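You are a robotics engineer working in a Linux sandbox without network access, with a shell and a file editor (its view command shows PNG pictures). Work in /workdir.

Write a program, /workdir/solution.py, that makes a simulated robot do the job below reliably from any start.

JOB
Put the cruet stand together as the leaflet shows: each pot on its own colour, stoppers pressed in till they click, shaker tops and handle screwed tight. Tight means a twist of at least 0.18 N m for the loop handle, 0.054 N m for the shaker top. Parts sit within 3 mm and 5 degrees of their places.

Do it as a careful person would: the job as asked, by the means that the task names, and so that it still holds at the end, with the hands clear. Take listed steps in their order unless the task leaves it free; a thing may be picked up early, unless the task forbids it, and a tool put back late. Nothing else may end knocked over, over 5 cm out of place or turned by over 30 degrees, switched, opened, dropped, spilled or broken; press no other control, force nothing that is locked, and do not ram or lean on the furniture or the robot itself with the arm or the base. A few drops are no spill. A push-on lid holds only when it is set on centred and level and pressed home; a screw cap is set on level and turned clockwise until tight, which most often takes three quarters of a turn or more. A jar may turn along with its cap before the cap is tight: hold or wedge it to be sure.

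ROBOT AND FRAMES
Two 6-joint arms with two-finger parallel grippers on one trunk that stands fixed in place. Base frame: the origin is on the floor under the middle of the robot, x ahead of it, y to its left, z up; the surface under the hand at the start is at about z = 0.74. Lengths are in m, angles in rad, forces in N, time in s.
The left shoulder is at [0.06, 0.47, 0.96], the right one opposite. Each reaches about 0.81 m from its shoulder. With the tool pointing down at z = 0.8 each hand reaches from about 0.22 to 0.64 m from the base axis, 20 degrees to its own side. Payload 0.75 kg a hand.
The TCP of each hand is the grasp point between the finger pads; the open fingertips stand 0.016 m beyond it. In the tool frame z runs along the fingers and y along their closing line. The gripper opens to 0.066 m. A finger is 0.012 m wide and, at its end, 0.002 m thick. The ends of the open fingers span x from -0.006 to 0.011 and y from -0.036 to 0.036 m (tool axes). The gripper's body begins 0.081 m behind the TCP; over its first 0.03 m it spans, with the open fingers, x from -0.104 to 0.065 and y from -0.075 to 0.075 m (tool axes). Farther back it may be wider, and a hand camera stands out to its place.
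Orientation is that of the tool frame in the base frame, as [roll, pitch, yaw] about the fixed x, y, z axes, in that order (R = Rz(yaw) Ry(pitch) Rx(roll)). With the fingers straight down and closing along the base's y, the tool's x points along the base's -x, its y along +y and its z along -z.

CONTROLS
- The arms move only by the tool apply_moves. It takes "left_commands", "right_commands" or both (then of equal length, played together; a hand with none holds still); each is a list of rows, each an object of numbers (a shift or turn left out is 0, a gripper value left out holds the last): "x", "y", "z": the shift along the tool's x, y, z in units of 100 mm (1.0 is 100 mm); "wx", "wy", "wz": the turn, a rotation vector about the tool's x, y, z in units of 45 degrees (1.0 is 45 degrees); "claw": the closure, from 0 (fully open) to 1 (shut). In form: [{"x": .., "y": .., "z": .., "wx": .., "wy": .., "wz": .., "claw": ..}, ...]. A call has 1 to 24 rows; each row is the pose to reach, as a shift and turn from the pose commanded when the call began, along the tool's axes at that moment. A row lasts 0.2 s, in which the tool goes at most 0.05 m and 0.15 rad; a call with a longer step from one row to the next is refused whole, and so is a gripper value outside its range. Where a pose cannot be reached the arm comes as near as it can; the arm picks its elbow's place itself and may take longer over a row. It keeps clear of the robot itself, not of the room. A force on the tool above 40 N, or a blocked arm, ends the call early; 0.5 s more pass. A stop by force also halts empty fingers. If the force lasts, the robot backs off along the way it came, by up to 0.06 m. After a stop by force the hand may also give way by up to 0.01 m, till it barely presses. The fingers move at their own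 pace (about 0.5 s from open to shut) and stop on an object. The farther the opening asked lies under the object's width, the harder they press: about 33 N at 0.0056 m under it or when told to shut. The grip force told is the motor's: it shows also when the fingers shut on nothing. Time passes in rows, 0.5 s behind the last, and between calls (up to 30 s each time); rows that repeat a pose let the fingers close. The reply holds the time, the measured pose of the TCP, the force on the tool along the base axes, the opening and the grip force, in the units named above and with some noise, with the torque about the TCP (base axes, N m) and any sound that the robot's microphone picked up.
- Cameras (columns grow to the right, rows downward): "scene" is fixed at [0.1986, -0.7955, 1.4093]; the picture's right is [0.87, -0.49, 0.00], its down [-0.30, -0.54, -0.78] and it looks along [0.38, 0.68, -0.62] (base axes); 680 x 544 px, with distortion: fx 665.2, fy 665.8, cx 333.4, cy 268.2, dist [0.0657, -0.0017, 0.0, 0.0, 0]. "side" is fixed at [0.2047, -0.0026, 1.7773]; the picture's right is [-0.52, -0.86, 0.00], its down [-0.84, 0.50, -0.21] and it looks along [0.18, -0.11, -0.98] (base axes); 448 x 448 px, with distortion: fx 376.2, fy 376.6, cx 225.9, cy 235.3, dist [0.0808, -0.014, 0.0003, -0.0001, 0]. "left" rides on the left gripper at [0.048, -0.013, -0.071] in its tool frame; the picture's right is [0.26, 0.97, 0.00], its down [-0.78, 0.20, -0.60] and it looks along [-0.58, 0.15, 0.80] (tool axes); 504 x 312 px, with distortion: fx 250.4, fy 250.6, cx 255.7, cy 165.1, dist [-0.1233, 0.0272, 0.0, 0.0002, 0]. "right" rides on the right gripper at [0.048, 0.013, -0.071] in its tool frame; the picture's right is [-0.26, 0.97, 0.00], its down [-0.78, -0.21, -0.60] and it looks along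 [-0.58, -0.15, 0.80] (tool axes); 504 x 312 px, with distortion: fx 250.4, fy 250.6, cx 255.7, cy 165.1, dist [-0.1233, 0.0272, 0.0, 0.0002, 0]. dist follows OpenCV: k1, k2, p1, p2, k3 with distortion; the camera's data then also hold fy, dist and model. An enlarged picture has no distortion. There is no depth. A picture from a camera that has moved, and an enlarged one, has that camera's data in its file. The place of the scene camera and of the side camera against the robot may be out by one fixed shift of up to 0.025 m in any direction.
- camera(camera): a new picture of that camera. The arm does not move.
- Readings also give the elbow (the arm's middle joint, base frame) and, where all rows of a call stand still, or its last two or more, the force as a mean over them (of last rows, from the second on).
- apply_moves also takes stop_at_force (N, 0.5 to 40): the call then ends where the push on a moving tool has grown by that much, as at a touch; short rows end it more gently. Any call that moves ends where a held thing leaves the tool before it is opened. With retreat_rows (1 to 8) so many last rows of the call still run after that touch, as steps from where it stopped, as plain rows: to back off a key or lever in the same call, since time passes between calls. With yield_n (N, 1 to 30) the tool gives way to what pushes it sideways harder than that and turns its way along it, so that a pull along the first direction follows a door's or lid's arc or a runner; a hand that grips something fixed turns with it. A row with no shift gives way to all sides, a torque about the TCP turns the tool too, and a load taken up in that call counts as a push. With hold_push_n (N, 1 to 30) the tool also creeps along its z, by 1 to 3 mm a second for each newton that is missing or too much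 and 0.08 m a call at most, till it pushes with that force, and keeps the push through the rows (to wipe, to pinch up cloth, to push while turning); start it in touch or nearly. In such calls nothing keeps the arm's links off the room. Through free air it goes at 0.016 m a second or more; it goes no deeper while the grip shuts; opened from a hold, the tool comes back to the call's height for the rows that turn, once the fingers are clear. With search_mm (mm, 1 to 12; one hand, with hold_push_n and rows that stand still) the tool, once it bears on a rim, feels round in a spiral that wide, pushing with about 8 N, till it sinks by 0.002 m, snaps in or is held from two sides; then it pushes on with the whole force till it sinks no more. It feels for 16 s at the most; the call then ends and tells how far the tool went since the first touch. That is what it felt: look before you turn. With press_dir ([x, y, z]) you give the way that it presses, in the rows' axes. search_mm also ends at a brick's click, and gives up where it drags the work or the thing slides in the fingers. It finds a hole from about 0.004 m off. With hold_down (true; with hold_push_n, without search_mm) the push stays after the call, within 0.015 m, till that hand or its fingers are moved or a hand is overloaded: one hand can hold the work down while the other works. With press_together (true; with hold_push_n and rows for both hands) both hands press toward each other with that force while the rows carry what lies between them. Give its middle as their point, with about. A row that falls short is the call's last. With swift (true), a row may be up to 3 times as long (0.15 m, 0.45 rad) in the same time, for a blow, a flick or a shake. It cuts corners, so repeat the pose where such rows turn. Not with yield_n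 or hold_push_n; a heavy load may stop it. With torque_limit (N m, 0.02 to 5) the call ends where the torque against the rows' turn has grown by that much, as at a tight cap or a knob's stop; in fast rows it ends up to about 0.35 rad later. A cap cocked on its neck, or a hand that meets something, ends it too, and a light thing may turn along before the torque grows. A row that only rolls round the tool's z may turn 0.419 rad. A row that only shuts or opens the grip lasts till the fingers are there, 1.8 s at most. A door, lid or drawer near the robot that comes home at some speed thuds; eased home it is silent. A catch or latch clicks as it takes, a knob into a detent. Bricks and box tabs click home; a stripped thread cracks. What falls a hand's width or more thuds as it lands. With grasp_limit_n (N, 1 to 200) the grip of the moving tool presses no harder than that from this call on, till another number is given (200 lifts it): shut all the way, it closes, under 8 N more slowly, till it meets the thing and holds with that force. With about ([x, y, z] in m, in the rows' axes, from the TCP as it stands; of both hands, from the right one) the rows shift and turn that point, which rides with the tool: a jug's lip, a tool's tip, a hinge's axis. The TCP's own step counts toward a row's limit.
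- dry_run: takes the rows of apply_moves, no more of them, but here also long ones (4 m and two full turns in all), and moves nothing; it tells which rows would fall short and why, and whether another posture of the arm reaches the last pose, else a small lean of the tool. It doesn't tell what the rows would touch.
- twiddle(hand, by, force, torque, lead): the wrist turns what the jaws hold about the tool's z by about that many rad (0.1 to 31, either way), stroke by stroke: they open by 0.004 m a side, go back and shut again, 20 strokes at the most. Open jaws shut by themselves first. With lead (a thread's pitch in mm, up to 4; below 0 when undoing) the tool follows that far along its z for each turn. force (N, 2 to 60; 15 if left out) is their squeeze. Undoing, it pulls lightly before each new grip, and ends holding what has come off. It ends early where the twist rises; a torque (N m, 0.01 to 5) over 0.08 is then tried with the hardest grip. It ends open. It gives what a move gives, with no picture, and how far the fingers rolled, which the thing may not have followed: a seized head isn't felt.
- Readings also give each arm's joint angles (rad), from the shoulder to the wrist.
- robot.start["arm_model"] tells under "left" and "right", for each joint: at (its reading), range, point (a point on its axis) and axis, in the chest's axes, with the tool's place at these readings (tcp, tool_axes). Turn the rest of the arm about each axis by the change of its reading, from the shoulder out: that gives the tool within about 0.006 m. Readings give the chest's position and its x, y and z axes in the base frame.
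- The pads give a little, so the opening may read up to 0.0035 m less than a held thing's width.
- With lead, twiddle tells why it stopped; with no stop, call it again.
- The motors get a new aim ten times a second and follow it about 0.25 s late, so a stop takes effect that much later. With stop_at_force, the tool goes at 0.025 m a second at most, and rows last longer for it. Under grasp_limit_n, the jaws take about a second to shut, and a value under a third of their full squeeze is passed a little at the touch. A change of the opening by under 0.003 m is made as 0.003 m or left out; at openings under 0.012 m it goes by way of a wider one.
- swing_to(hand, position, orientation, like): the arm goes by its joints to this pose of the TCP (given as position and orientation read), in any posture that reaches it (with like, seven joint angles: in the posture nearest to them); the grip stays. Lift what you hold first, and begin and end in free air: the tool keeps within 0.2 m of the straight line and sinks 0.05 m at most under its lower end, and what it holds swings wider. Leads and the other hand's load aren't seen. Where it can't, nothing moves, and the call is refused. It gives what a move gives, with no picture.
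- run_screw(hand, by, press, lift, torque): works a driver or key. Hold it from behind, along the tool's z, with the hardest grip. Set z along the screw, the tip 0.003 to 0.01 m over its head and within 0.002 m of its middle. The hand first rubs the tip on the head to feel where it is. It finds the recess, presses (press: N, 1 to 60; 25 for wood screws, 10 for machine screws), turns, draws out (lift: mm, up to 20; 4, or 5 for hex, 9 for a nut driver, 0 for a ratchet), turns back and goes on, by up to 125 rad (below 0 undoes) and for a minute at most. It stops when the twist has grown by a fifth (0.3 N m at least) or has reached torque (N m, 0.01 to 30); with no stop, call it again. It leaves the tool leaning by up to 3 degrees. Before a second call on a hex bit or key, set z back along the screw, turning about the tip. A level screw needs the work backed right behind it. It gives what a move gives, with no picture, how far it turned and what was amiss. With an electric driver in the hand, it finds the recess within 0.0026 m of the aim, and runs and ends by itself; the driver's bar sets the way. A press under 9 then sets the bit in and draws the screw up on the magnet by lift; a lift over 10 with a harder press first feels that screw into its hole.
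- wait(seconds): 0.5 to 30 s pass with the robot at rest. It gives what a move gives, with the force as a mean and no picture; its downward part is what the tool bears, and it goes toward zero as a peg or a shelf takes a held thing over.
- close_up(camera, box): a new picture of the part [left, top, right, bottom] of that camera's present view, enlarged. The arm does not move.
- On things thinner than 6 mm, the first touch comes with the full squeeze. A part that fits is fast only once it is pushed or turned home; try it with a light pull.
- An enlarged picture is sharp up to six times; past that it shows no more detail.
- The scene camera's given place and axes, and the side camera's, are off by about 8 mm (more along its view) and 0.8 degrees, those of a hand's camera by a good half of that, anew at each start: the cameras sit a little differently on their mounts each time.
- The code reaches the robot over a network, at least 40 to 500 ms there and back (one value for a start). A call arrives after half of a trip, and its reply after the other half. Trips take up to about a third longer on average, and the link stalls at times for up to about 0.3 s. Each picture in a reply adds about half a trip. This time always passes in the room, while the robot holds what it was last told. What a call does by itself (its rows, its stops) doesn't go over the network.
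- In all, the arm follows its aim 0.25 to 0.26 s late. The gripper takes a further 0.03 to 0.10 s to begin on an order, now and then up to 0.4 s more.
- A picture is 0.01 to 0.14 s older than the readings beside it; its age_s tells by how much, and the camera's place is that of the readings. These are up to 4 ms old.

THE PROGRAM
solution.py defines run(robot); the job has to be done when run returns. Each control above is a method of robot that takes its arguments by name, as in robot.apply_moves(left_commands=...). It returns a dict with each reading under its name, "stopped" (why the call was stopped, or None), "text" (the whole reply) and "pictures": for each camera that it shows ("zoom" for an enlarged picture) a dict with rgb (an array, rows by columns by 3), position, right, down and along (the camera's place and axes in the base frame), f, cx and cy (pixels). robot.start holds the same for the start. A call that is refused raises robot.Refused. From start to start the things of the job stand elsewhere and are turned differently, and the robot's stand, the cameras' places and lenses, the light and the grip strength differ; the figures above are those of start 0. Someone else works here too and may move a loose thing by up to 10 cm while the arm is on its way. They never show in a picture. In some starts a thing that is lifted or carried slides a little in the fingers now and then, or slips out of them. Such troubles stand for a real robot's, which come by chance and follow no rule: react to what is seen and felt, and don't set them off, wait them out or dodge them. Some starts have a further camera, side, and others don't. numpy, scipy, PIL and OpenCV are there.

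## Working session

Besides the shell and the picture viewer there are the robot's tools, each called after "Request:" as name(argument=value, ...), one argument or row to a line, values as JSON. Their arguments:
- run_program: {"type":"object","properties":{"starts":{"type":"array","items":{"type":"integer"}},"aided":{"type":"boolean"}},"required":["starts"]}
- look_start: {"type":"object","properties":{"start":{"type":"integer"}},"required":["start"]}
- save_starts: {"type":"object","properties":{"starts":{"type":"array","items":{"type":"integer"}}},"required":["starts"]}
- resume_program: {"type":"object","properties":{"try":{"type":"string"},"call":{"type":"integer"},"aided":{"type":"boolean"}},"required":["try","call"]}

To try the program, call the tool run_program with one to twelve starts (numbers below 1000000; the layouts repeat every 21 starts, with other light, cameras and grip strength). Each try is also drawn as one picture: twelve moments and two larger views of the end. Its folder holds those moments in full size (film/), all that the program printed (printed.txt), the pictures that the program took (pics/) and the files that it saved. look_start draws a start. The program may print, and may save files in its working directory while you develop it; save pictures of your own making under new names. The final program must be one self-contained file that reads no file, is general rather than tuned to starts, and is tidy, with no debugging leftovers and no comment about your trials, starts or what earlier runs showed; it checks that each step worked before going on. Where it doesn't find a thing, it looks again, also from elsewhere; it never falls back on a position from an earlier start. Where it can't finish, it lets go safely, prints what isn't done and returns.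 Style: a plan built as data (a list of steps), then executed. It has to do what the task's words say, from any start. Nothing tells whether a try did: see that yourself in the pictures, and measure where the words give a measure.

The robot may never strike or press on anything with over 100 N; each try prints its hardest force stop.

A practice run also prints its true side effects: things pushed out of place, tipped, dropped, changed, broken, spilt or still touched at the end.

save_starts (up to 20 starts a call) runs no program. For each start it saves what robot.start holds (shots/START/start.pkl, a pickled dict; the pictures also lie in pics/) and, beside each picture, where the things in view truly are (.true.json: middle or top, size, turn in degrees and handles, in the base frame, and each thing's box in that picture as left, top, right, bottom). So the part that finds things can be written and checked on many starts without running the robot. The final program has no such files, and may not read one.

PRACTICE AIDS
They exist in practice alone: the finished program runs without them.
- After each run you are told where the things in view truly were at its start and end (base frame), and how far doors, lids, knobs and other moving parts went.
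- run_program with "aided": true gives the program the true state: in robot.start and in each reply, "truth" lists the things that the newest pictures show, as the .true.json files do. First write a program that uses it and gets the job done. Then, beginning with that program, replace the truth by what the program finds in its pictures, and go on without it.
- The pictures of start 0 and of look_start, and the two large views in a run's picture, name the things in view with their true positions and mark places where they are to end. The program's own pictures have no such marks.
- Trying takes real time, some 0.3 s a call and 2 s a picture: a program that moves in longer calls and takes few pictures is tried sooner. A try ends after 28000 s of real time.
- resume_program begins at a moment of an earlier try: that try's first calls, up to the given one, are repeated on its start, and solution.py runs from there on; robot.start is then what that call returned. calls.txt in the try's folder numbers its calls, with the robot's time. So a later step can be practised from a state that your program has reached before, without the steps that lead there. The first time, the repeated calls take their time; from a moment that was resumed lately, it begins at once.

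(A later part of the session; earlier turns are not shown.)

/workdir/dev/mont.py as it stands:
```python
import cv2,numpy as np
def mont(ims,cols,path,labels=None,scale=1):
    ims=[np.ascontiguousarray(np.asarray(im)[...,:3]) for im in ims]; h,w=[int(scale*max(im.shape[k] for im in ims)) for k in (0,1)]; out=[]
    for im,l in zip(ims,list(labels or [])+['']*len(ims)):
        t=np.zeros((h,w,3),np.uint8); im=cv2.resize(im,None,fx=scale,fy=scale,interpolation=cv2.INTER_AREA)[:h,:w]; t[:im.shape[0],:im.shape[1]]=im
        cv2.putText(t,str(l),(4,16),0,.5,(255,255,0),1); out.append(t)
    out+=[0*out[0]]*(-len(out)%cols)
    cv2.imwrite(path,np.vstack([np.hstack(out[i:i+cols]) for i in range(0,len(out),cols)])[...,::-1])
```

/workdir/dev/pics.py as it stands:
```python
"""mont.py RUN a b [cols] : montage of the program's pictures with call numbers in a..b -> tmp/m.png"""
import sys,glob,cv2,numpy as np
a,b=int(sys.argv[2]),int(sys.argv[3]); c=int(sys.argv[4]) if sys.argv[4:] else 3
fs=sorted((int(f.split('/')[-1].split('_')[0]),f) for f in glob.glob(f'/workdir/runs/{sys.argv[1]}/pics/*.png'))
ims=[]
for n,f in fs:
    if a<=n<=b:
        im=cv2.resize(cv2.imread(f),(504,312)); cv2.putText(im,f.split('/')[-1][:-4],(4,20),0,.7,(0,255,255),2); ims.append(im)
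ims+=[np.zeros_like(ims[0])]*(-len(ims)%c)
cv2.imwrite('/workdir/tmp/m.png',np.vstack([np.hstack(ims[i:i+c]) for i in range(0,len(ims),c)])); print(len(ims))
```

```bash
cd /workdir; cat src/c_shape.py | sed -n 95,187p; cat src/e_plan.py
```

```text
    def hides(self, eye, points):
        length = np.linalg.norm(points - eye, axis=1)[:, None]
        ray = (points - eye) / length
        start, axis = eye - self.cones[:, :3], self.cones[:, 3:6]
        r0, z0, dr, dz = self.cones[:, 6:].T
        height, climb = (start * axis).sum(1), ray @ axis.T
        u0, u1 = r0 * dz + dr * (height - z0), dr * climb
        rr, rd, dd = (start ** 2).sum(1) - height ** 2, ray @ start.T - height * climb, 1 - climb ** 2
        a, b, c = dz ** 2 * dd - u1 ** 2, dz ** 2 * rd - u0 * u1, dz ** 2 * rr - u0 ** 2
        flat = np.abs(dz) < 1e-9
        square = np.where(flat, 0, b * b - a * c)
        hit = np.zeros(len(points), bool)
        for sign in (1, -1):
            t = (sign * np.sqrt(np.abs(square)) - b) / np.where(np.abs(a) < 1e-20, 1e-20, a)
            r, z = np.sqrt(np.abs(rr + 2 * t * rd + t * t * dd)) - r0, height + t * climb - z0
            share = (r * dr + z * dz) / (dr * dr + dz * dz)
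            hit |= ((square >= 0) & (t > 0) & (t < length - 0.5 * MM) & (np.abs(share - 0.5) <= 0.5)
                    & (np.abs(r * dz - z * dr) < 1e-8)).any(1)
        return hit


def piece(profile, creases=(), at=(0, 0, 0), turn=(0, 0, 0)):
    return profile, pose(np.array(at) * MM, turn), creases


def rod(start, end, radius):
    way = np.subtract(end, start)
    return np.r_[np.array(start) * MM, unit(way), radius * MM, 0, 0, np.linalg.norm(way) * MM]


def around(index, radius=56.0):
    return radius * np.cos(index * np.pi / 3), radius * np.sin(index * np.pi / 3), 0


def finger_skin():
    """Points round a finger, in the tool frame and counted from its pad."""
    sections = np.array([(-75, -27, 36, 9, 35), (-57, -27, 39, 8, 32), (-48, -25, 30, 8, 29), (-34, -20, 24.5, 6, 22),
                         (-8, -10.5, 15, 4, 11), (16, -4, 7.5, 1.5, 2.5)])
    points = []
    for z in np.r_[-75:-8:9, -8:17:4]:
        back, front, inner, outer = (np.interp(z, sections[:, 0], column) for column in sections.T[1:])
        across = np.interp((0, 0.1, 0.3, 0.55, 0.8, 0.98, 1), (0, 1), (back, front))
        points += [(x, y, z) for x, y in zip(across, np.r_[inner, outer * np.array([0.7, 1, 1, 1, 0.75]), 1.5])]
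    return np.array(points) * MM


FINGER_SKIN = finger_skin()
# The finger as the camera sees it: two convex pieces between three rings of corners.
FINGER_RINGS = np.array([[(-5, 0, 16), (-3, 2.5, 16), (8, 2.5, 16), (7, 0, 16)],
                         [(-12, 2, -14), (-8, 12, -14), (14, 17, -14), (16, 1, -14)],
                         [(-25, 6, -52), (-20, 29, -52), (24, 34, -52), (28, 8, -52)]]) * MM
FINGER_FACES = [ConvexHull(np.vstack(FINGER_RINGS[k:k + 2])).equations for k in range(2)]
WELLS = ('brown', 'green', 'white', 'yellow', 'black', 'red')
WELL_RADIUS = (22.2, 22.2, 19.2, 19.2, 19.2, 22.2)
LOOP_HEIGHT = 117
BOARD = np.array([(99.8, 25.8, 9.5), (-99.8, 25.8, 9.5), (-99.8, -25.8, 9.5), (99.8, -25.8, 9.5)])
# Place along the board, radius and height of the rest's peg and of its sockets.
KNOBS = ((-76.2, 3.8, 29.5), (-24, 10.9, 22), (26, 10.9, 22), (76, 10.9, 22))
TUBE = np.stack([21 + 4 * np.cos(np.arange(21) * np.pi / 10), 4 * np.sin(np.arange(21) * np.pi / 10)], 1).round(9)
SHAPES = {
    'base': Shape(piece([(0, 0), (85.45, 0), (85.45, 11), (84.45, 12), (0, 12)]),
                  piece([(4, 12), (4, 73), (3, 74), (0, 74)]),
                  *[piece([(r + 1.4, 16), (r + 0.1, 14), (0, 14)], (1,), around(i)) for i, r in enumerate(WELL_RADIUS)],
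                  step=2.5),
    'gallery': Shape(piece([(0, 0), (10.5, 0), (10.5, 19.2), (9.7, 20), (5.4, 20), (4.6, 19.2), (4.6, 2)], (5,)),
                     *[piece([(r + 0.3, 0), (r + 2.65, 0), (r + 2.65, 7.3), (r + 2.45, 7.5), (r + 0.9, 7.5),
                              (r + 0.3, 6.9), (r + 0.3, 0)], (), around(i)) for i, r in enumerate(WELL_RADIUS)],
                     lines=[carry(spin(EZ, i * np.pi / 3), np.array([(10, y, 7), (53 - r, y, 7)]))
                            for i, r in enumerate(WELL_RADIUS) for y in (-2.8, 2.8)],
                     solids=[rod((0, 0, 3.5), np.add(around(i, 36), (0, 0, 3.5)), 3.5) for i in range(6)], step=2.5),
    'collar': Shape(piece([(4.6, 1.3), (5.9, 0), (9.15, 0), (10, 0.85), (10, 29.15), (9.15, 30), (5.9, 30), (4.6, 28.7),
                           (4.6, 1.3)], (0, 3, 4, 7)), step=1.2),
    'cruet': Shape(piece([(0, 0), (20.3, 0), (21.1, 0.8), (21.1, 69), (10.95, 91.6), (10.95, 107.4), (10.35, 108),
                          (8, 108), (7.1, 107.1), (7.1, 80)], (8,))),
    'shaker': Shape(piece([(0, 0), (16.9, 0), (18.1, 1.2), (18.1, 51.8), (17.2, 52.6), (14.3, 52.6), (14.3, 60),
                           (13.3, 61), (11.4, 61), (11.1, 60.7), (11.1, 30)], (9,))),
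    'crock': Shape(piece([(0, 0), (17.1, 0), (18.1, 1), (18.1, 51.7), (17.8, 52), (15.5, 52), (14.75, 51.25),
                          (14.75, 4)], (6,))),
    'liner': Shape(piece([(0, 0), (12.85, 0), (14.1, 1.25), (14.1, 42), (18, 42), (18, 50.6), (17.6, 51), (12.15, 51),
                          (11, 49.85), (11, 4)], (8,))),
    'lid': Shape(piece([(0, 0), (10.2, 0), (10.2, 6.4), (18.1, 6.4), (18.1, 8.9), (5.3, 11), (7.1, 14.3), (7.1, 23.4),
                        (3.9, 27), (0, 27)], (8,)), step=1.2),
    'top': Shape(piece([(0, 0), (18.05, 0), (18.05, 10.15), (15.6, 16.4), (10.1, 20), (0, 20)], (3, 4)), step=1.2),
    'stopper': Shape(piece([(0, 0), (4.9, 0), (6.35, 1.45), (6.35, 11.1), (9.75, 11.1), (10.45, 11.8), (10.45, 14.1),
                            (9.75, 14.8), (7.1, 14.8), (10, 20.1), (10, 30.1), (6.2, 35), (0, 35)], (11,)), step=1),
    'handle': Shape(piece([(0, 0), (12, 0), (12.2, 0.2), (12.2, 4.8), (12, 5), (8.5, 5), (6.55, 96), (0, 96)]),
                    piece(TUBE, (), (0, 0, LOOP_HEIGHT), EY * np.pi / 2),
                    solids=[rod((-4, 0, LOOP_HEIGHT), (4, 0, LOOP_HEIGHT), 22)]),
    'rest': Shape(*[piece([(r, 9.5), (r, h), (7, h), (7, 9.5)], (1, 2), (x, 0, 0)) for x, r, h in KNOBS[1:]],
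                  *[piece([(r, 9.5), (r, h), (0, h)], (), (x, 0, 0)) for x, r, h in KNOBS[:1]],
                  lines=np.stack([BOARD, np.roll(BOARD, 1, 0)], 1), step=2.5,
                  solids=[rod((-100, y, 5), (100, y, 5), 5.5) for y in np.linspace(-21.5, 21.5, 6)]),
}
from d_view import *


# ------------------------------------------------------------------ planning

class Thing:
    """A part of the kit or of its surroundings; pose is None while it is not known where it is."""

    def __init__(self, name, kind, colour):
        self.name, self.kind, self.colour, self.shape = name, kind, colour, SHAPES[kind]
        self.pose = None
        self.doubtful = self.strayed = self.stuck = self.fitted = self.fast = False
        self.host = self.guide = self.socket = self.entry = None

    @property
    def seat(self):
        """Where the thing belongs on its host."""
        return self.host.pose @ pose(self.socket)

    @property
    def mouth(self):
        """Where the thing is when, on its way down, it first meets its guide."""
        return self.guide.pose @ pose((*self.socket[:2], self.entry + (self.seat - self.guide.pose)[2, 3]))

    @property
    def middle(self):
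        return carry(self.pose, self.shape.middle[None])[0]

    @property
    def skin(self):
        return carry(self.pose, self.shape.skin)


def block(xs, ys, zs):
    return np.stack(np.meshgrid(xs, ys, zs), -1).reshape(-1, 3) * MM


BODY_SKIN = np.vstack([block((-19, 19), np.linspace(-75, 75, 9), (-76, -110)),
                       block((0,), np.linspace(-66, 66, 8), (-76,)),
                       block((38, 62), (-22, 0, 22), (-68, -100)),
                       block((-104, -83, -62, -41), (-24, 0, 24), (-81,)),
                       block((-104,), (-24, 24), (-105, -130)),
                       block((-40, 40), (-40, 40), (-135, -170, -210))])
# The robot's own trunk, and the plinth under it, whose straight front is taken as part of a very wide circle.
ROBOT = np.array([rod((0, 0, 0), (0, 0, 1500), 150), rod((-20000, 0, 0), (-20000, 0, 845), 20188)])


def hand_skin(gap):
    """Points on the gripper, and the distance that each is to keep."""
    finger = FINGER_SKIN + (0, gap / 2, 0)
    points = np.vstack([finger, finger * (1, -1, 1), BODY_SKIN])
    return points, np.interp(points[:, 2], (-0.1, -0.06, 0.01), (0.008, 0.002, 0))


def solids_of(shape, T):
    return np.hstack([carry(T, shape.solids[:, :3]), shape.solids[:, 3:6] @ T[:3, :3].T, shape.solids[:, 6:]])


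def room(points, keep, solids, horizon=0.04):
    """For each set of points (sets x points x 3), how far it stays from the solids, up to horizon."""
    flat = points.reshape(-1, 3)
    free = np.full(len(flat), horizon)
    for start, axis, (r0, z0, dr, dz) in zip(solids[:, :3], solids[:, 3:6], solids[:, 6:]):
        middle, extent = start + axis * (z0 + dz / 2), np.abs(axis) * dz / 2 + max(r0, r0 + dr) + horizon
        near = np.flatnonzero(np.abs(flat[:, 0] - middle[0]) < extent[0])
        near = near[(np.abs(flat[near, 1:] - middle[1:]) < extent[1:]).all(1)]
        if len(near):
            away = flat[near] - middle
            z = away @ axis
            side = np.sqrt(np.abs((away * away).sum(1) - z * z)) - r0 - dr * np.clip(z / dz + 0.5, 0, 1)
            end = np.abs(z) - dz / 2
            distance = np.where((side > 0) & (end > 0), np.hypot(side, end), np.maximum(side, end))
            free[near] = np.minimum(free[near], distance)
    return (free.reshape(points.shape[:-1]) - keep).min(-1)


def ease(q):
    """How far the joints are from their limits, from a stretched elbow and from a straight wrist."""
    limits = np.minimum(q - JOINT_LOW, JOINT_HIGH - q).min(-1)
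    return np.minimum(limits, np.minimum(q[..., 2] - 0.45, q[..., 4] - 0.2))


class Space:
    """What a hand keeps clear of: solids, a ground that rises where nothing is known, and poses that have failed."""

    def __init__(self, solids, ground, shunned):
        self.solids, self.ground, self.shunned = np.vstack([ROBOT, solids]), ground, shunned

    def headroom(self, points, keep):
        return (points[..., 2] - self.ground(points) - keep).min(-1)


def burden(arm, tools, gap, space, rise=0.03, caution=2):
    """Cost of standing at each of these tool poses; infinite where the arm cannot or the hand would touch."""
    q = arm.solve(tools)
    margin = np.minimum(ease(q), ease(arm.solve(raised(tools, rise))))
    cost = np.full(margin.shape, np.inf)
    able = margin > 0
    skin, keep = hand_skin(gap)
    able[able] = space.headroom(carry(tools[able], skin), caution * keep) > 0.8 * MM
    able[able] = room(carry(tools[able], BODY_SKIN - 0.03 * EZ), 0.008, ROBOT) > 0
    clearance = room(carry(tools[able], skin), keep, space.solids, 0.025)
    cost[able] = np.where(clearance > 0, 3 * np.exp(-margin[able] / 0.15) + 3 * np.exp(-np.abs(clearance) / 0.003)
                          + 0.05 * q[able][..., 3] ** 2 + 0.02 * q[able][..., 5] ** 2, np.inf)
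    for failed in space.shunned if able.any() else ():
        cost[able] += 5 * np.exp(-((gap_between(failed, tools[able]) / np.repeat([0.03, 0.6], 3)) ** 2).sum(-1))
    return cost


def route(arm, start, goal, space, load):
    """Joint angles that lead from start to goal, up, over and down again."""
    skin, keep = hand_skin(arm.gap)
    skin, keep = np.vstack([skin, load]), np.r_[keep, np.zeros(len(load))]

    def clearance(points):
        return np.minimum(room(points, keep, space.solids), space.headroom(points, keep))

    def ladder(q):
        rungs = [q]
        for above in arm.solve(raised(arm.place(q), np.arange(1, 6) * 0.028)):
            if ease(above) < -0.05 or np.abs(above - rungs[-1]).max() > 0.5:
                break
            rungs.append(above)
        return rungs + [rungs[-1] - (0, 0.1 * k, 0, 0, 0, 0) for k in range(1, 8)]

    up, down = ladder(start), ladder(goal)
    for i, j in sorted(np.ndindex(len(up), len(down)), key=lambda pair: sum(pair) + 0.2 * abs(pair[0] - pair[1])):
        ends = carry(arm.place([up[i], down[j]]), skin)
        length = max(np.linalg.norm(ends[1] - ends[0], axis=1).max(), 0.15 * np.abs(up[i] - down[j]).max())
        if ends[..., 2].min() < TABLE + min(0.115, 0.6 * length) or clearance(ends).min() <= 0:
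            continue
        share = np.linspace(0, 1, int(length / 0.012) + 3)
        wanted = np.minimum(0.022, (clearance(ends) + 0.5 * length * np.stack([share, 1 - share], 1)).min(1) - 2 * MM)
        if (clearance(carry(arm.place(up[i] + share[:, None] * (down[j] - up[i])), skin)) > wanted).all():
            return np.array(up[1:i + 1] + down[j::-1])
    raise Trouble('there is no free way for the %s arm' % arm.side)
```

```bash
cd /workdir; printf 'def run(robot):\n    pass\n' > solution.py
```

```text
(no output)
```

Request:
resume_program(
  try="044_start268",
  call=1016,
)

```text
start 268: the program ran to its end; ended at 1247 s after 0 calls; force stops 0; side effects: cruet handle is still touched; picture: runs/045_start268/film.png
truly, at the start (base frame, m): cruet base middle [0.604, 0.118, 0.777], turned 88.0 degrees; spacer collar middle [0.407, 0.144, 0.755], turned 105.0 degrees; ring gallery middle [0.619, 0.351, 0.75], turned -91.0 degrees; oil cruet middle [0.409, -0.101, 0.794], turned -56.0 degrees; vinegar cruet middle [0.582, -0.16, 0.794], turned -157.0 degrees; sauce cruet middle [0.486, -0.046, 0.794], turned -142.0 degrees; salt shaker middle [0.336, -0.004, 0.77], turned -29.0 degrees; mustard crock middle [0.425, 0.027, 0.766], turned -29.0 degrees; mustard liner middle [0.655, -0.099, 0.765], turned 27.0 degrees; mustard lid middle [0.276, 0.122, 0.753], turned 80.0 degrees; pepper shaker middle [0.385, -0.177, 0.77], turned -155.0 degrees; loop handle middle [0.299, 0.355, 0.748], turned 151.0 degrees; oil stopper middle [0.451, 0.127, 0.75], turned 164.0 degrees; vinegar stopper middle [0.466, 0.307, 0.75], turned 115.0 degrees; sauce stopper middle [0.396, 0.325, 0.75], turned 159.0 degrees; shaker top middle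 [0.305, -0.072, 0.75], turned -120.0 degrees
truly, at the end (base frame, m): cruet base middle [0.503, 0.2, 0.777], turned 132.0 degrees; spacer collar middle [0.504, 0.2, 0.767], turned 68.0 degrees; ring gallery middle [0.502, 0.199, 0.792], turned 132.0 degrees; oil cruet middle [0.515, 0.146, 0.806], turned 36.0 degrees; vinegar cruet middle [0.463, 0.163, 0.806], turned -103.0 degrees; sauce cruet middle [0.451, 0.217, 0.806], turned -167.0 degrees; salt shaker middle [0.556, 0.182, 0.782], turned -153.0 degrees; mustard crock middle [0.545, 0.237, 0.778], turned -8.0 degrees; mustard liner middle [0.545, 0.237, 0.787], turned 88.0 degrees; mustard lid middle [0.546, 0.237, 0.819], turned 106.0 degrees; pepper shaker middle [0.492, 0.254, 0.782], turned 122.0 degrees; loop handle middle [0.514, 0.222, 0.958], turned 1.0 degrees; oil stopper middle [0.515, 0.146, 0.867], turned 173.0 degrees; vinegar stopper middle [0.463, 0.163, 0.867], turned -164.0 degrees; sauce stopper middle [0.451, 0.217, 0.867], turned 78.0 degrees; shaker top middle [0.492, 0.254, 0.814], turned -34.0 degrees
```

```bash
cd /workdir; cp tmp/final_043.py solution.py; ls runs/044_start268/pics | grep png | sort -n | awk -F_ '$1>1040' | tr '\n' ' '; python3 dev/pics.py 044_start268 1060 1300 4
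```

```text
1042_zoom.png 1054_zoom.png 1058_zoom.png 1060_left.png 1070_zoom.png 1073_zoom.png 1109_zoom.png 1112_zoom.png 1147_zoom.png 1150_zoom.png 1188_zoom.png 1190_zoom.png 1209_zoom.png 1212_zoom.png 1216_zoom.png 1223_zoom.png 1226_zoom.png 1230_zoom.png 1232_left.png 1235_zoom.png 1237_left.png 1240_zoom.png 1242_left.png 1245_zoom.png 1247_left.png 1251_zoom.png 1254_zoom.png 1258_zoom.png 1260_left.png 1268_zoom.png 1271_zoom.png 1273_zoom.png 1287_zoom.png 1292_zoom.png 1454_zoom.png 1459_zoom.png 1464_zoom.png 1467_zoom.png 32
```

View /workdir/tmp/m.png

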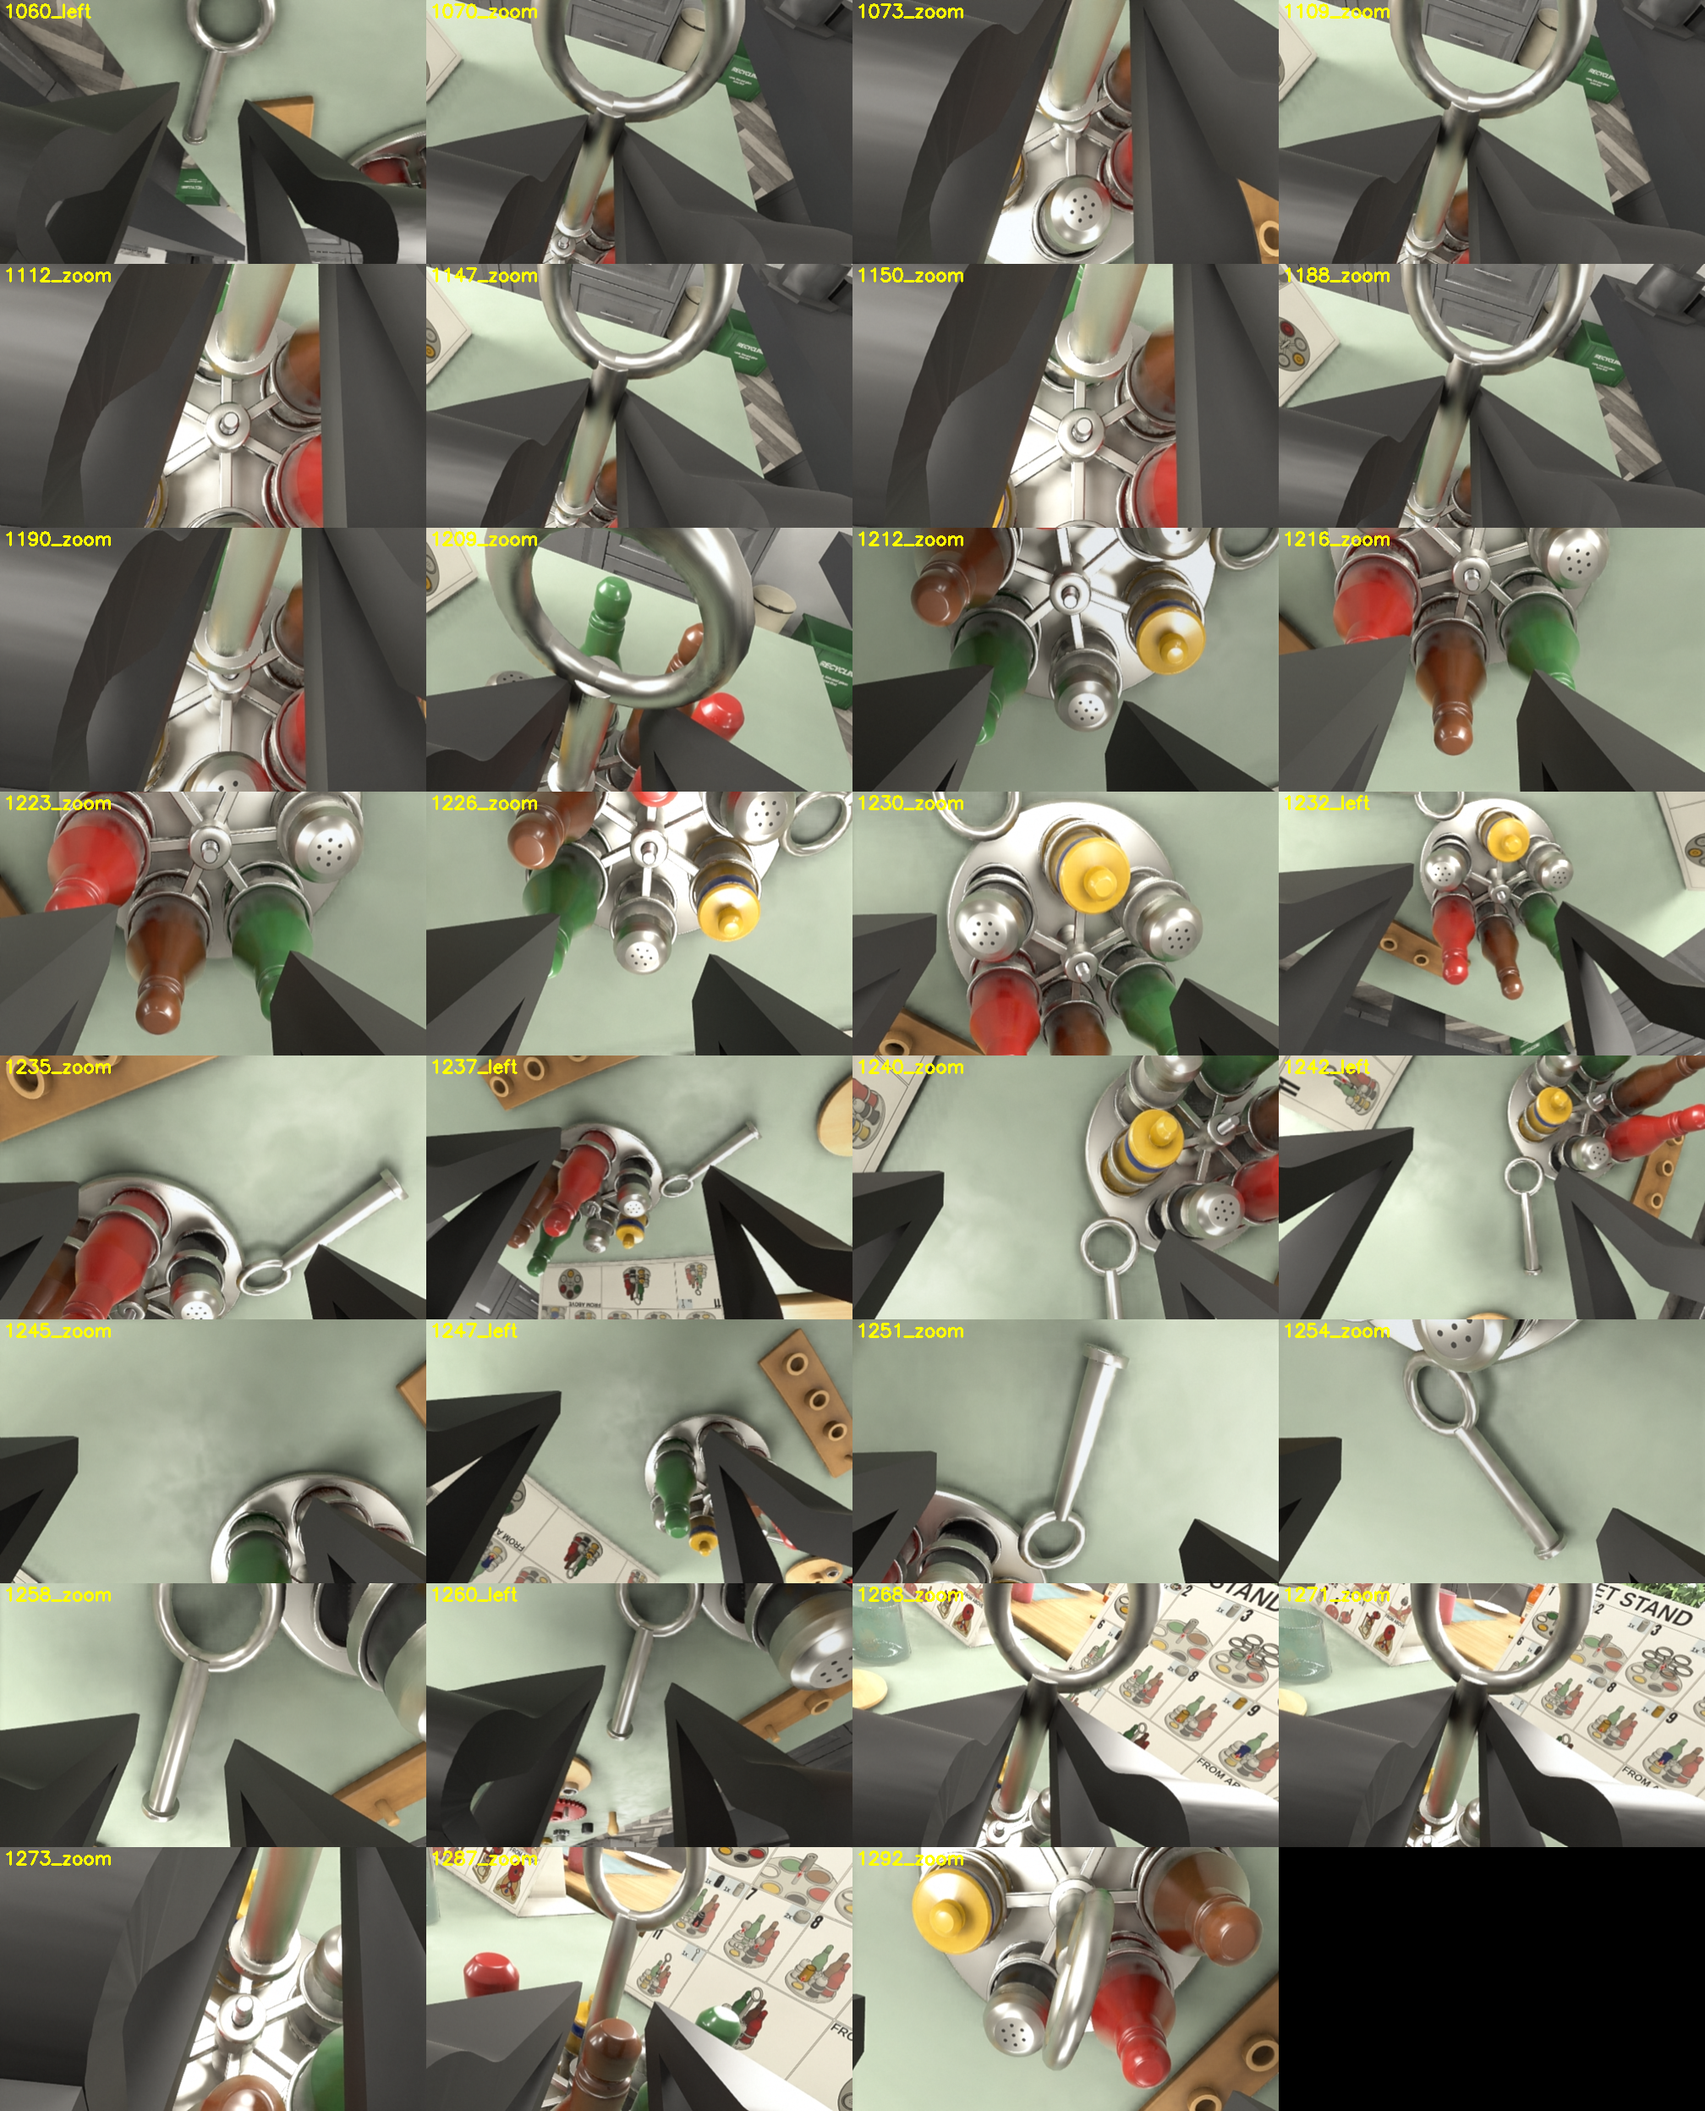

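```bash
cd /workdir; for d in runs/03[0189]_start*; do [ -f $d/log.txt ] || continue; awk -v d=$d '/== fit handle/{on=1} /== screw handle/{on=0} on&&/ probe /{n++} on&&/TROUBLE/{t++} on&&/ down /{dn=$0} END{print d, "probes",n, "troubles",t, dn}' $d/log.txt; done; sed -n 1,94p src/c_shape.py; grep -n "def plumb" -A8 src/a_math.py
```

```text
runs/030_start105 probes  troubles  
runs/030_start107 probes  troubles  
runs/030_start112 probes  troubles  
runs/030_start117 probes 1 troubles  [954 1318]   down [-0.05 -0.07 -0.99] [-3.2  8.6  2.2]
runs/030_start119 probes 1 troubles  [1082 1865]   down [0.46 0.96 0.93] [-0.8  1.5 -1.4]
runs/030_start123 probes 1 troubles  [949 1375]   down [ 0.57 -1.16 -0.22] [ 4.3 -4.4 -2.8]
runs/031_start124 probes 1 troubles 1 [1192 1674]   down [ 0.08  0.14 -0.82] [ 0.5 -0.9  2.6]
runs/031_start130 probes 1 troubles  [942 1423]   down [ 0.85  0.64 -1.48] [-2.1  3.6  1.9]
runs/031_start136 probes 1 troubles  [979 1383]   down [-0.42 -0.22 -1.27] [0.7 1.4 1.3]
runs/031_start141 probes 1 troubles  [876 1110]   down [0.14 1.63 0.92] [2.  4.5 1.1]
runs/031_start142 probes 1 troubles  [1122 1359]   down [-0.59 -2.18 -0.12] [-0.6 -0.5  1.8]
runs/031_start143 probes  troubles  
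runs/038_start214 probes 1 troubles  [1038 1421]   down [-1.06 -1.26 -0.83] [ 2.4 -6.2 -2.7]
runs/038_start219 probes 1 troubles  [1316 1814]   down [-1.03 -0.74 -0.82] [-6.6 10.   4.1]
runs/038_start220 probes 1 troubles  [980 1304]   down [-1.14  0.67 -0.38] [-10.5  15.1   5.5]
runs/038_start222 probes 1 troubles  [1038 1330]   down [ 0.09 -0.62  1.63] [ 1.6 -3.2 -2.5]
runs/038_start224 probes 1 troubles 1 [1303 1873]   down [ 0.05 -0.61  1.41] [ 3.1 -1.5 -2.6]
runs/038_start225 probes 1 troubles  [900 1508]   down [0.73 0.61 0.16] [ 0.2 -0.2  2.4]
runs/039_start211 probes 1 troubles  [1010 1388]   down [ 2.07 -0.64  0.37] [ 5.7 -0.1 -1.3]
runs/039_start218 probes 1 troubles  [1044 1750]   down [-0.23  0.25 -0.13] [-6.3 12.   2.6]
runs/039_start226 probes 1 troubles  [993 1253]   down [ 0.17 -1.8  -0.25] [ 4.1 -4.   1.6]
runs/039_start227 probes 5 troubles  [975 1624]   down [-1.36 -0.45  0.17] [-7.4  9.8  3.9]
runs/039_start228 probes 1 troubles  [972 1639]   down [ 0.6  -0.32 -0.14] [ 3.7 -5.  -3.7]
runs/039_start229 probes 1 troubles  [1223 2030]   down [ 0.72 -2.51 -1.59] [ -5.7 -10.7   3.9]
from b_arm import *


# -------------------------------------------------------------------- shapes

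def thinned(rows, count):
    """About count of the rows, evenly spread but with no regular stride."""
    return rows[np.arange(len(rows)) * 0.618034 % 1 * len(rows) < count]


class Shape:
    """Turned pieces, each a profile of (radius, height) in mm that runs from the foot outward and up.

    A piece is (profile, frame, creases): creases lists the corners that show as a line."""

    def __init__(self, *pieces, lines=(), solids=(), step=1.6):
        self.shiny, self.round, self.flat = False, len(pieces) == 1, len(pieces) > 2
        rows, cones = [], []
        for profile, frame, creases in pieces:
            profile = np.array(profile, float)
            run = np.diff(profile, axis=0)
            normal = unit(run[:, ::-1] * (1, -1))
            closed = np.allclose(profile[0], profile[-1])
            for i, ((r, z), (dr, dz)) in enumerate(zip(profile, run)):
                cones.append(np.r_[frame[:3, 3], frame[:3, 2], np.array([r, z, dr, dz]) * MM])
                convex = run[i - 1, 0] * dz - run[i - 1, 1] * dr > 0
                if r > 0 and (i or closed) and (convex or i in creases):
                    a = np.linspace(0, 2 * np.pi, int(2 * np.pi * r / step) + 6, endpoint=False)
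                    rows.append(self.edge(frame, a, (r, z), None, normal[i - 1], normal[i], 0, i in creases))
                if normal[i, 0] > 0.05:
                    count = int(round(np.hypot(dr, dz) / step))
                    for t in (np.arange(count) + 0.5) / max(count, 1):
                        rows.append(self.edge(frame, np.arange(48) * np.pi / 24, profile[i] + t * run[i],
                                              unit(run[i]), normal[i], normal[i], np.pi / 48, False))
        for a, b in np.array(lines, float).reshape(-1, 2, 3):
            points = np.linspace(a, b, int(np.linalg.norm(b - a) / step) + 2)[1:-1] * MM
            rows.append(np.hstack([points, np.tile(np.r_[unit(b - a), EZ, EZ, 2], (len(points), 1))]))
        rows = np.vstack(rows)
        self.points, self.tangents, self.faces = rows[:, :3], rows[:, 3:6], rows[:, 6:12].reshape(-1, 2, 3)
        self.crease, self.ruled = rows[:, 12] > 0, rows[:, 12] > 1
        self.levels = (self.faces * self.points[:, None]).sum(2)
        self.cones = np.array(cones)
        self.middle = EZ * (self.points[:, 2].min() + self.points[:, 2].max()) / 2
        self.radius = np.linalg.norm(self.points - self.middle, axis=1).max()
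        walls = self.cones[self.cones[:, 9] > 1.1 * MM]
        self.solids = np.vstack([walls, np.reshape(solids, (-1, 10))])
        self.skin = self.points[np.unique(np.round(self.points / (self.radius / 6)), axis=0, return_index=True)[1]]
        inward = np.where(self.ruled[:, None], self.middle - self.points, -self.faces.sum(1))
        self.core = thinned(self.points + min(4 * MM, self.radius / 5) * unit(inward), 24)

    @staticmethod
    def edge(frame, a, at, along, before, after, half, crease):
        def swept(v, angle):
            return np.stack([v[0] * np.cos(angle), v[0] * np.sin(angle), v[1] + 0 * angle], 1) @ frame[:3, :3].T
        tangent = swept((1, 0), a + np.pi / 2) if along is None else swept(along, a)
        return np.hstack([swept(at, a) * MM + frame[:3, 3], tangent, swept(before, a - half),
                          swept(after, a + half), np.full((len(a), 1), crease)])

    def outline(self, eye, up):
        """Points and tangents of the edges that show from eye, in the shape's own frame."""
        facing = self.faces @ eye - self.levels
        front = facing > 0
        marked = (front[:, 0] != front[:, 1]) | (self.crease & front.any(1))
        if self.shiny:
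            # Where polished metal mirrors the table it hardly shows; what shows is the part that mirrors the room.
            bright = front & (2 * facing * (self.faces @ up) > ((eye - self.points) @ up)[:, None])
            marked = (bright[:, 0] != bright[:, 1]) | self.ruled
        pick = thinned(np.flatnonzero(marked), 600)
        pick = pick[~self.hides(eye, self.points[pick] + 0.15 * MM * unit(self.faces[pick].sum(1)))]
        return self.points[pick], self.tangents[pick]

    def rests(self):
        """The poses in which the shape can stay put on the table, with its middle over the origin."""
        if self.flat:
            return [np.eye(4)]
        section = (self.points - self.middle)[:, ::2]
        hull, poses = section[ConvexHull(section).vertices], []
        for a, b in zip(hull, np.roll(hull, 1, 0)):
            along = unit(b - a)
            down = unit(a - (a @ along) * along)
            if down[0] > -1e-3 and a @ along < -2 * MM and b @ along > 2 * MM:
                poses.append(pose((0, 0, a @ down), EY * np.arctan2(down[0], -down[1])) @ pose(-self.middle))
        return sorted(poses, key=lean)

    def leaning(self, angle):
        """The shape tipped by this angle, with its middle over the origin and its lowest point on the table."""
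        T = spin(EY, angle) @ pose(-self.middle)
        return raised(T, -carry(T, self.points)[:, 2].min())

    def polished(self):
        twin = copy.copy(self)
        twin.shiny = True
        return twin

95:def plumb(T, point, height):
96-    """T stood upright at this height, with a point of it kept over the same spot."""
97-    return pose((*carry(T, point[None])[0, :2], height), EZ * heading(T[:3, 0]))
98-
99-
100-def leeway(T, frame, shifts, turns):
101-    """Covariance of a nudge of T, from spreads along (mm) and about (degrees) the axes of frame."""
102-    effect = gap_between(T, frame @ nudge(np.eye(6) * 1e-4) @ np.linalg.inv(frame) @ T) / 1e-4
103-    spread = np.r_[np.broadcast_to(shifts, 3) * MM, np.broadcast_to(turns, 3) * DEG]
```

```bash
cd /workdir; sed -n 120,300p src/d_view.py
```

```text
def sample(image, uv):
    return cv2.remap(image, uv.astype(np.float32), None, cv2.INTER_LINEAR, borderMode=cv2.BORDER_REPLICATE)


def edge_field(image):
    """Each pixel's edge direction as a doubled angle, of length near 1 on a clear edge."""
    smooth = cv2.GaussianBlur(image.astype(np.float32), (0, 0), 0.8)
    gx, gy = cv2.Sobel(smooth, -1, 1, 0, scale=1 / 8), cv2.Sobel(smooth, -1, 0, 1, scale=1 / 8)
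    xx, yy, xy = (cv2.transform(a * b, np.ones((1, 3))) for a, b in ((gx, gx), (gy, gy), (gx, gy)))
    return np.dstack([xx - yy, 2 * xy]) / (xx + yy + 40)[..., None]


def slide(view, shape, poses, doubt, reach, others=()):
    """Shift each pose's outline over the picture by up to reach; returns (score, pose), best first."""
    nearest, traces = np.linalg.norm(carry(poses[0], shape.skin) - view.eye, axis=1).min(), []
    for T in poses:
        points, tangents = view.outline(shape, T, others)
        use = view.shows(carry(T, points)) if nearest < 0.11 else np.ones(len(points), bool)
        if use.sum() >= 12:
            traces.append((T, points[use].mean(0), len(points), *view.trace(T, points[use], tangents[use])))
    if not traces:
        return []
    pixel = view.pixel(carry(traces[0][0], traces[0][1][None])[0])
    scale = min(1, pixel / max(0.5 * MM, min(shape.radius, nearest / 2) / 60))
    shift, every = int(reach / pixel * scale) + 1, np.vstack([trace[3] for trace in traces])
    low, high = np.clip([every.min(0), every.max(0)], -0.3 * view.size, 1.3 * view.size)
    size = ((high - low) * scale).astype(int) + 2
    grid = np.dstack(np.meshgrid(*(np.arange(-shift, n + shift) / scale for n in size))) + low
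    patch = sample(cv2.GaussianBlur(view.tones(shape.shiny), (0, 0), 0.45 / scale), grid)
    clear = view.clear(grid, depth=nearest).astype(np.float32)
    field = cv2.GaussianBlur(edge_field(patch) * clear[..., None], (0, 0), 0.8)
    found = []
    for T, anchor, whole, uv, normal in traces:
        col, row = np.clip(np.round((uv - low) * scale).astype(int), 0, size - 1).T
        stencil, angle = np.zeros((*size[::-1], 3), np.float32), 2 * heading(normal)
        np.add.at(stencil, (row, col), np.stack([np.cos(angle), np.sin(angle), 1 + 0 * angle], 1))
        shown = cv2.matchTemplate(clear, stencil[..., 2].copy(), cv2.TM_CCORR)
        score = cv2.matchTemplate(field, stencil[..., :2].copy(), cv2.TM_CCORR) / (0.7 * shown + 0.3 * whole)
        _, best, _, where = cv2.minMaxLoc(score)
        point, lever = carry(T, anchor[None]), T[:3, :3] @ np.hstack([np.eye(3), np.cross(np.eye(3), anchor).T])
        J = (view.project(point + 1e-5 * np.eye(3)) - view.project(point)).T / 1e-5
        play = lever @ doubt @ lever.T
        lift = play @ J.T @ np.linalg.inv(J @ play @ J.T + 1e-3 * np.eye(2))
        want = view.project(point)[0] + (np.array(where) - shift) / scale
        for _ in range(3):
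            T = pose(lift @ (want - view.project(carry(T, anchor[None]))[0])) @ T
        found.append((best, T))
    return sorted(found, key=lambda entry: -entry[0])


def nearest_edges(image, uv, normal, reach, blur):
    """Distance along each normal to the most likely edge, and how clear that edge is (0 to 1)."""
    pace = blur / 2
    t = np.arange(-int(reach / pace) - 6, int(reach / pace) + 7) * pace
    tangent = normal[:, ::-1] * (1, -1)
    across = uv[:, None] + normal[:, None] * t[:, None]
    left, middle, right = (sample(image, across + tangent[:, None] * k * blur) for k in (-1.5, 0, 1.5))
    slope = ndimage.gaussian_filter1d((left + middle + right) / 3, 1.6, axis=1, order=1) * 2
    askew = np.linalg.norm(ndimage.gaussian_filter1d(right - left, 1.6, axis=1), axis=2) / 3
    strength = np.linalg.norm(slope, axis=2)
    inner = strength[:, 1:-1]
    peak = (inner > strength[:, :-2]) & (inner >= strength[:, 2:]) & (np.abs(t[1:-1]) <= reach)
    clarity = inner ** 2 / (inner ** 2 + 2 * askew[:, 1:-1] ** 2 + 12)
    merit = peak * clarity * inner ** 0.4 * np.exp(-(t[1:-1] / reach) ** 2)
    rows, best = np.arange(len(uv)), merit.argmax(1)
    a, b, c = (strength[rows, best + k] for k in range(3))
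    offset = t[best + 1] + pace * np.clip(0.5 * (a - c) / np.minimum(a - 2 * b + c, -1e-6), -0.5, 0.5)
    return offset, (peak * clarity)[rows, best]


class Fit:
    """A shape's pose drawn onto the edges of a picture, held near a prior with the given covariance.

    share is the part of the outline that is in view, and support the part of that which lies on clear edges."""

    def __init__(self, view, shape, T, doubt, others=(), prior=None, reach=2.5 * MM):
        prior, image, firmness = T if prior is None else prior, view.tones(shape.shiny), np.linalg.inv(doubt)
        pixel = view.pixel(carry(T, shape.middle[None])[0])
        blur, finest = max(1, 0.22 * MM / pixel), max(2.2, 0.55 * MM / pixel)
        self.view, self.pose, self.support, self.share, self.length = view, T, 0, 0, 0
        self.weight, self.pull = np.zeros((6, 6)), np.zeros(6)
        for turn, span in enumerate(np.geomspace(max(reach / pixel, finest), finest, 6)):
            if turn % 3 == 0:
                points, tangents = view.outline(shape, T)
                free = view.unhidden(carry(T, points), others)
            uv, normal = view.trace(T, points, tangents)
            use = free & view.shows(carry(T, points))
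            if use.sum() < 12:
                return
            offset, clarity = nearest_edges(image, uv[use], normal[use], span, blur)
            J = np.einsum('nij,ni->nj', view.motion(T, points[use]), normal[use])
            noise = (span / 3) ** 2 * max(1, use.sum() / 40)
            change, drift = np.zeros(6), gap_between(prior, T)
            for _ in range(4):
                weight = clarity / (1 + ((offset - J @ change) / (0.45 * span)) ** 2) ** 2 / noise
                normal_matrix, pull = J.T * weight @ J, J.T * weight @ offset
                change = np.linalg.solve(normal_matrix + firmness, pull - firmness @ drift)
            T = T @ nudge(change)
        self.pose, self.weight, self.pull = T, normal_matrix, pull - normal_matrix @ change
        self.share, self.length = use.mean(), use.sum()
        self.support = np.mean(clarity * np.exp(-((offset - J @ change) / (0.7 * finest)) ** 2))
        self.detail = points[use], uv[use], normal[use], offset - J @ change, weight * noise, J  # dev


def triangulate(views, shape, T, doubt, others, reaches=(4 * MM, 2 * MM)):
    """The pose that suits several pictures at once, and how well their edges support it."""
    prior = T
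    for reach in reaches:
        firmness = np.linalg.inv(doubt)
        pull = firmness @ gap_between(T, prior)
        for fit in [Fit(view, shape, T, doubt, others, prior, reach) for view in views]:
            soften = np.linalg.inv(np.eye(6) + fit.weight * np.repeat([0.6 * MM, 0.4 * DEG], 3) ** 2)
            firmness = firmness + soften @ fit.weight
            pull = pull + soften @ (fit.weight @ gap_between(T, fit.pose) + fit.pull)
        T = T @ nudge(np.linalg.solve(firmness, pull))
    play = np.diag(np.repeat([0.5 * MM, 0.3 * DEG], 3) ** 2)
    checks = [Fit(view, shape, T, play, others, reach=MM) for view in views]
    shown = sum(fit.share for fit in checks)
    return T, sum(fit.support * fit.share for fit in checks) / (shown + 0.2)


# Red over green, blue over green, and brightness against the table, as logarithms.
TINTS = {'green': (-0.32, -0.36, -0.25), 'brown': (0.31, -0.22, -0.6), 'red': (0.8, -0.1, -0.75),
         'yellow': (0.2, -0.78, -0.15), 'blue': (-0.13, 0.44, -0.9), 'white': (0.02, -0.05, 0.1),
         'black': (0.01, -0.05, -0.9), 'metal': (0.025, -0.06, 0), 'wood': (0.28, -0.42, -0.1)}


def tinted(views, points, colour):
    """How well the pictures agree (0 to 1) that these points lie in something of this colour."""
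    usual = np.array(TINTS[colour])
    firmness = np.linalg.inv(np.diag([0.07, 0.08, 0.3]) ** 2 + np.outer(usual, usual) * 0.3 ** 2)
    total, weight = 0, 0.02
    for view in views:
        off = sample(view.tints, view.project(points).reshape(1, -1, 2)).reshape(points.shape) - usual - view.arm.cast
        merit = view.merit(points)
        total, weight = total + merit * np.exp(-(off @ firmness * off).sum(-1) / 8), weight + merit
    return total / weight


class Atlas:
    """Pictures laid together onto level planes, where the edges that truly lie at that height add up.

    The edges of known things are left out."""

    def __init__(self, views, cell=2 * MM, known=()):
        self.masks, self.cell, self.layers = {view: view.uncovered(known) for view in views}, cell, {}
        coarse = [np.arange(low, high, 8 * cell) for low, high in ((0.17, 0.84), (-0.66, 0.72))]
        self.grid = np.stack(np.meshgrid(*coarse, TABLE, indexing='ij'), -1)[:, :, 0]
        self.corner = self.grid[0, 0] - (3.5 * cell, 3.5 * cell, 0)

    def layer(self, height):
        if height not in self.layers:
            total = np.zeros((8 * self.grid.shape[0], 8 * self.grid.shape[1], 3), np.float32)
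            for view, mask in self.masks.items():
                points = self.grid + height * EZ
                merit = view.merit(points).astype(np.float32)
                if merit.max() > 0.03:
                    part = ndimage.find_objects(ndimage.binary_dilation(merit > 0.03).astype(int))[0]
                    uv, merit = (cv2.resize(a[part], None, fx=8, fy=8) for a in (view.project(points), merit))
                    blur = 0.4 * self.cell / view.pixel(points[part].mean((0, 1)))
                    field = edge_field(sample(cv2.GaussianBlur(view.tones(False), (0, 0), blur), uv))
                    weight = (merit * view.clear(uv, 4) * sample(mask, uv))[..., None]
                    total[tuple(slice(8 * s.start, 8 * s.stop) for s in part)] += np.dstack([field * weight, weight])
            self.layers[height] = cv2.GaussianBlur(total[..., :2] / (total[..., 2:] + 0.15), (0, 0), 0.7)
        return self.layers[height]

    def peaks(self, shape, poses, count):
        """Shift each pose over the table; returns the best scores and poses, one for each place."""
        size, best, which = int(shape.radius / self.cell) + 2, -1, 0
        for index, T in enumerate(poses):
            points, tangents = shape.outline((10 * EZ - T[:3, 3]) @ T[:3, :3], T[2, :3])
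            points, angle = carry(T, points), -2 * heading(tangents @ T[:3, :3].T)
            cells, score = np.round(points[:, :2] / self.cell).astype(int) + size, 0
            steps = np.round(4 * np.log(points[:, 2].clip(6 * MM) + 0.012))
            for step in np.unique(steps):
                own, stencil = steps == step, np.zeros((2 * size + 1, 2 * size + 1, 2), np.float32)
                np.add.at(stencil, tuple(cells[own].T), np.stack([np.cos(angle[own]), np.sin(angle[own])], 1))
                if own.mean() > 0.08:
                    field = self.layer(round(points[own, 2].mean() / 0.004) * 0.004)
                    field = cv2.copyMakeBorder(field, *[size] * 4, cv2.BORDER_CONSTANT)
                    score = score + cv2.matchTemplate(field, stencil, cv2.TM_CCORR) / len(points)
```

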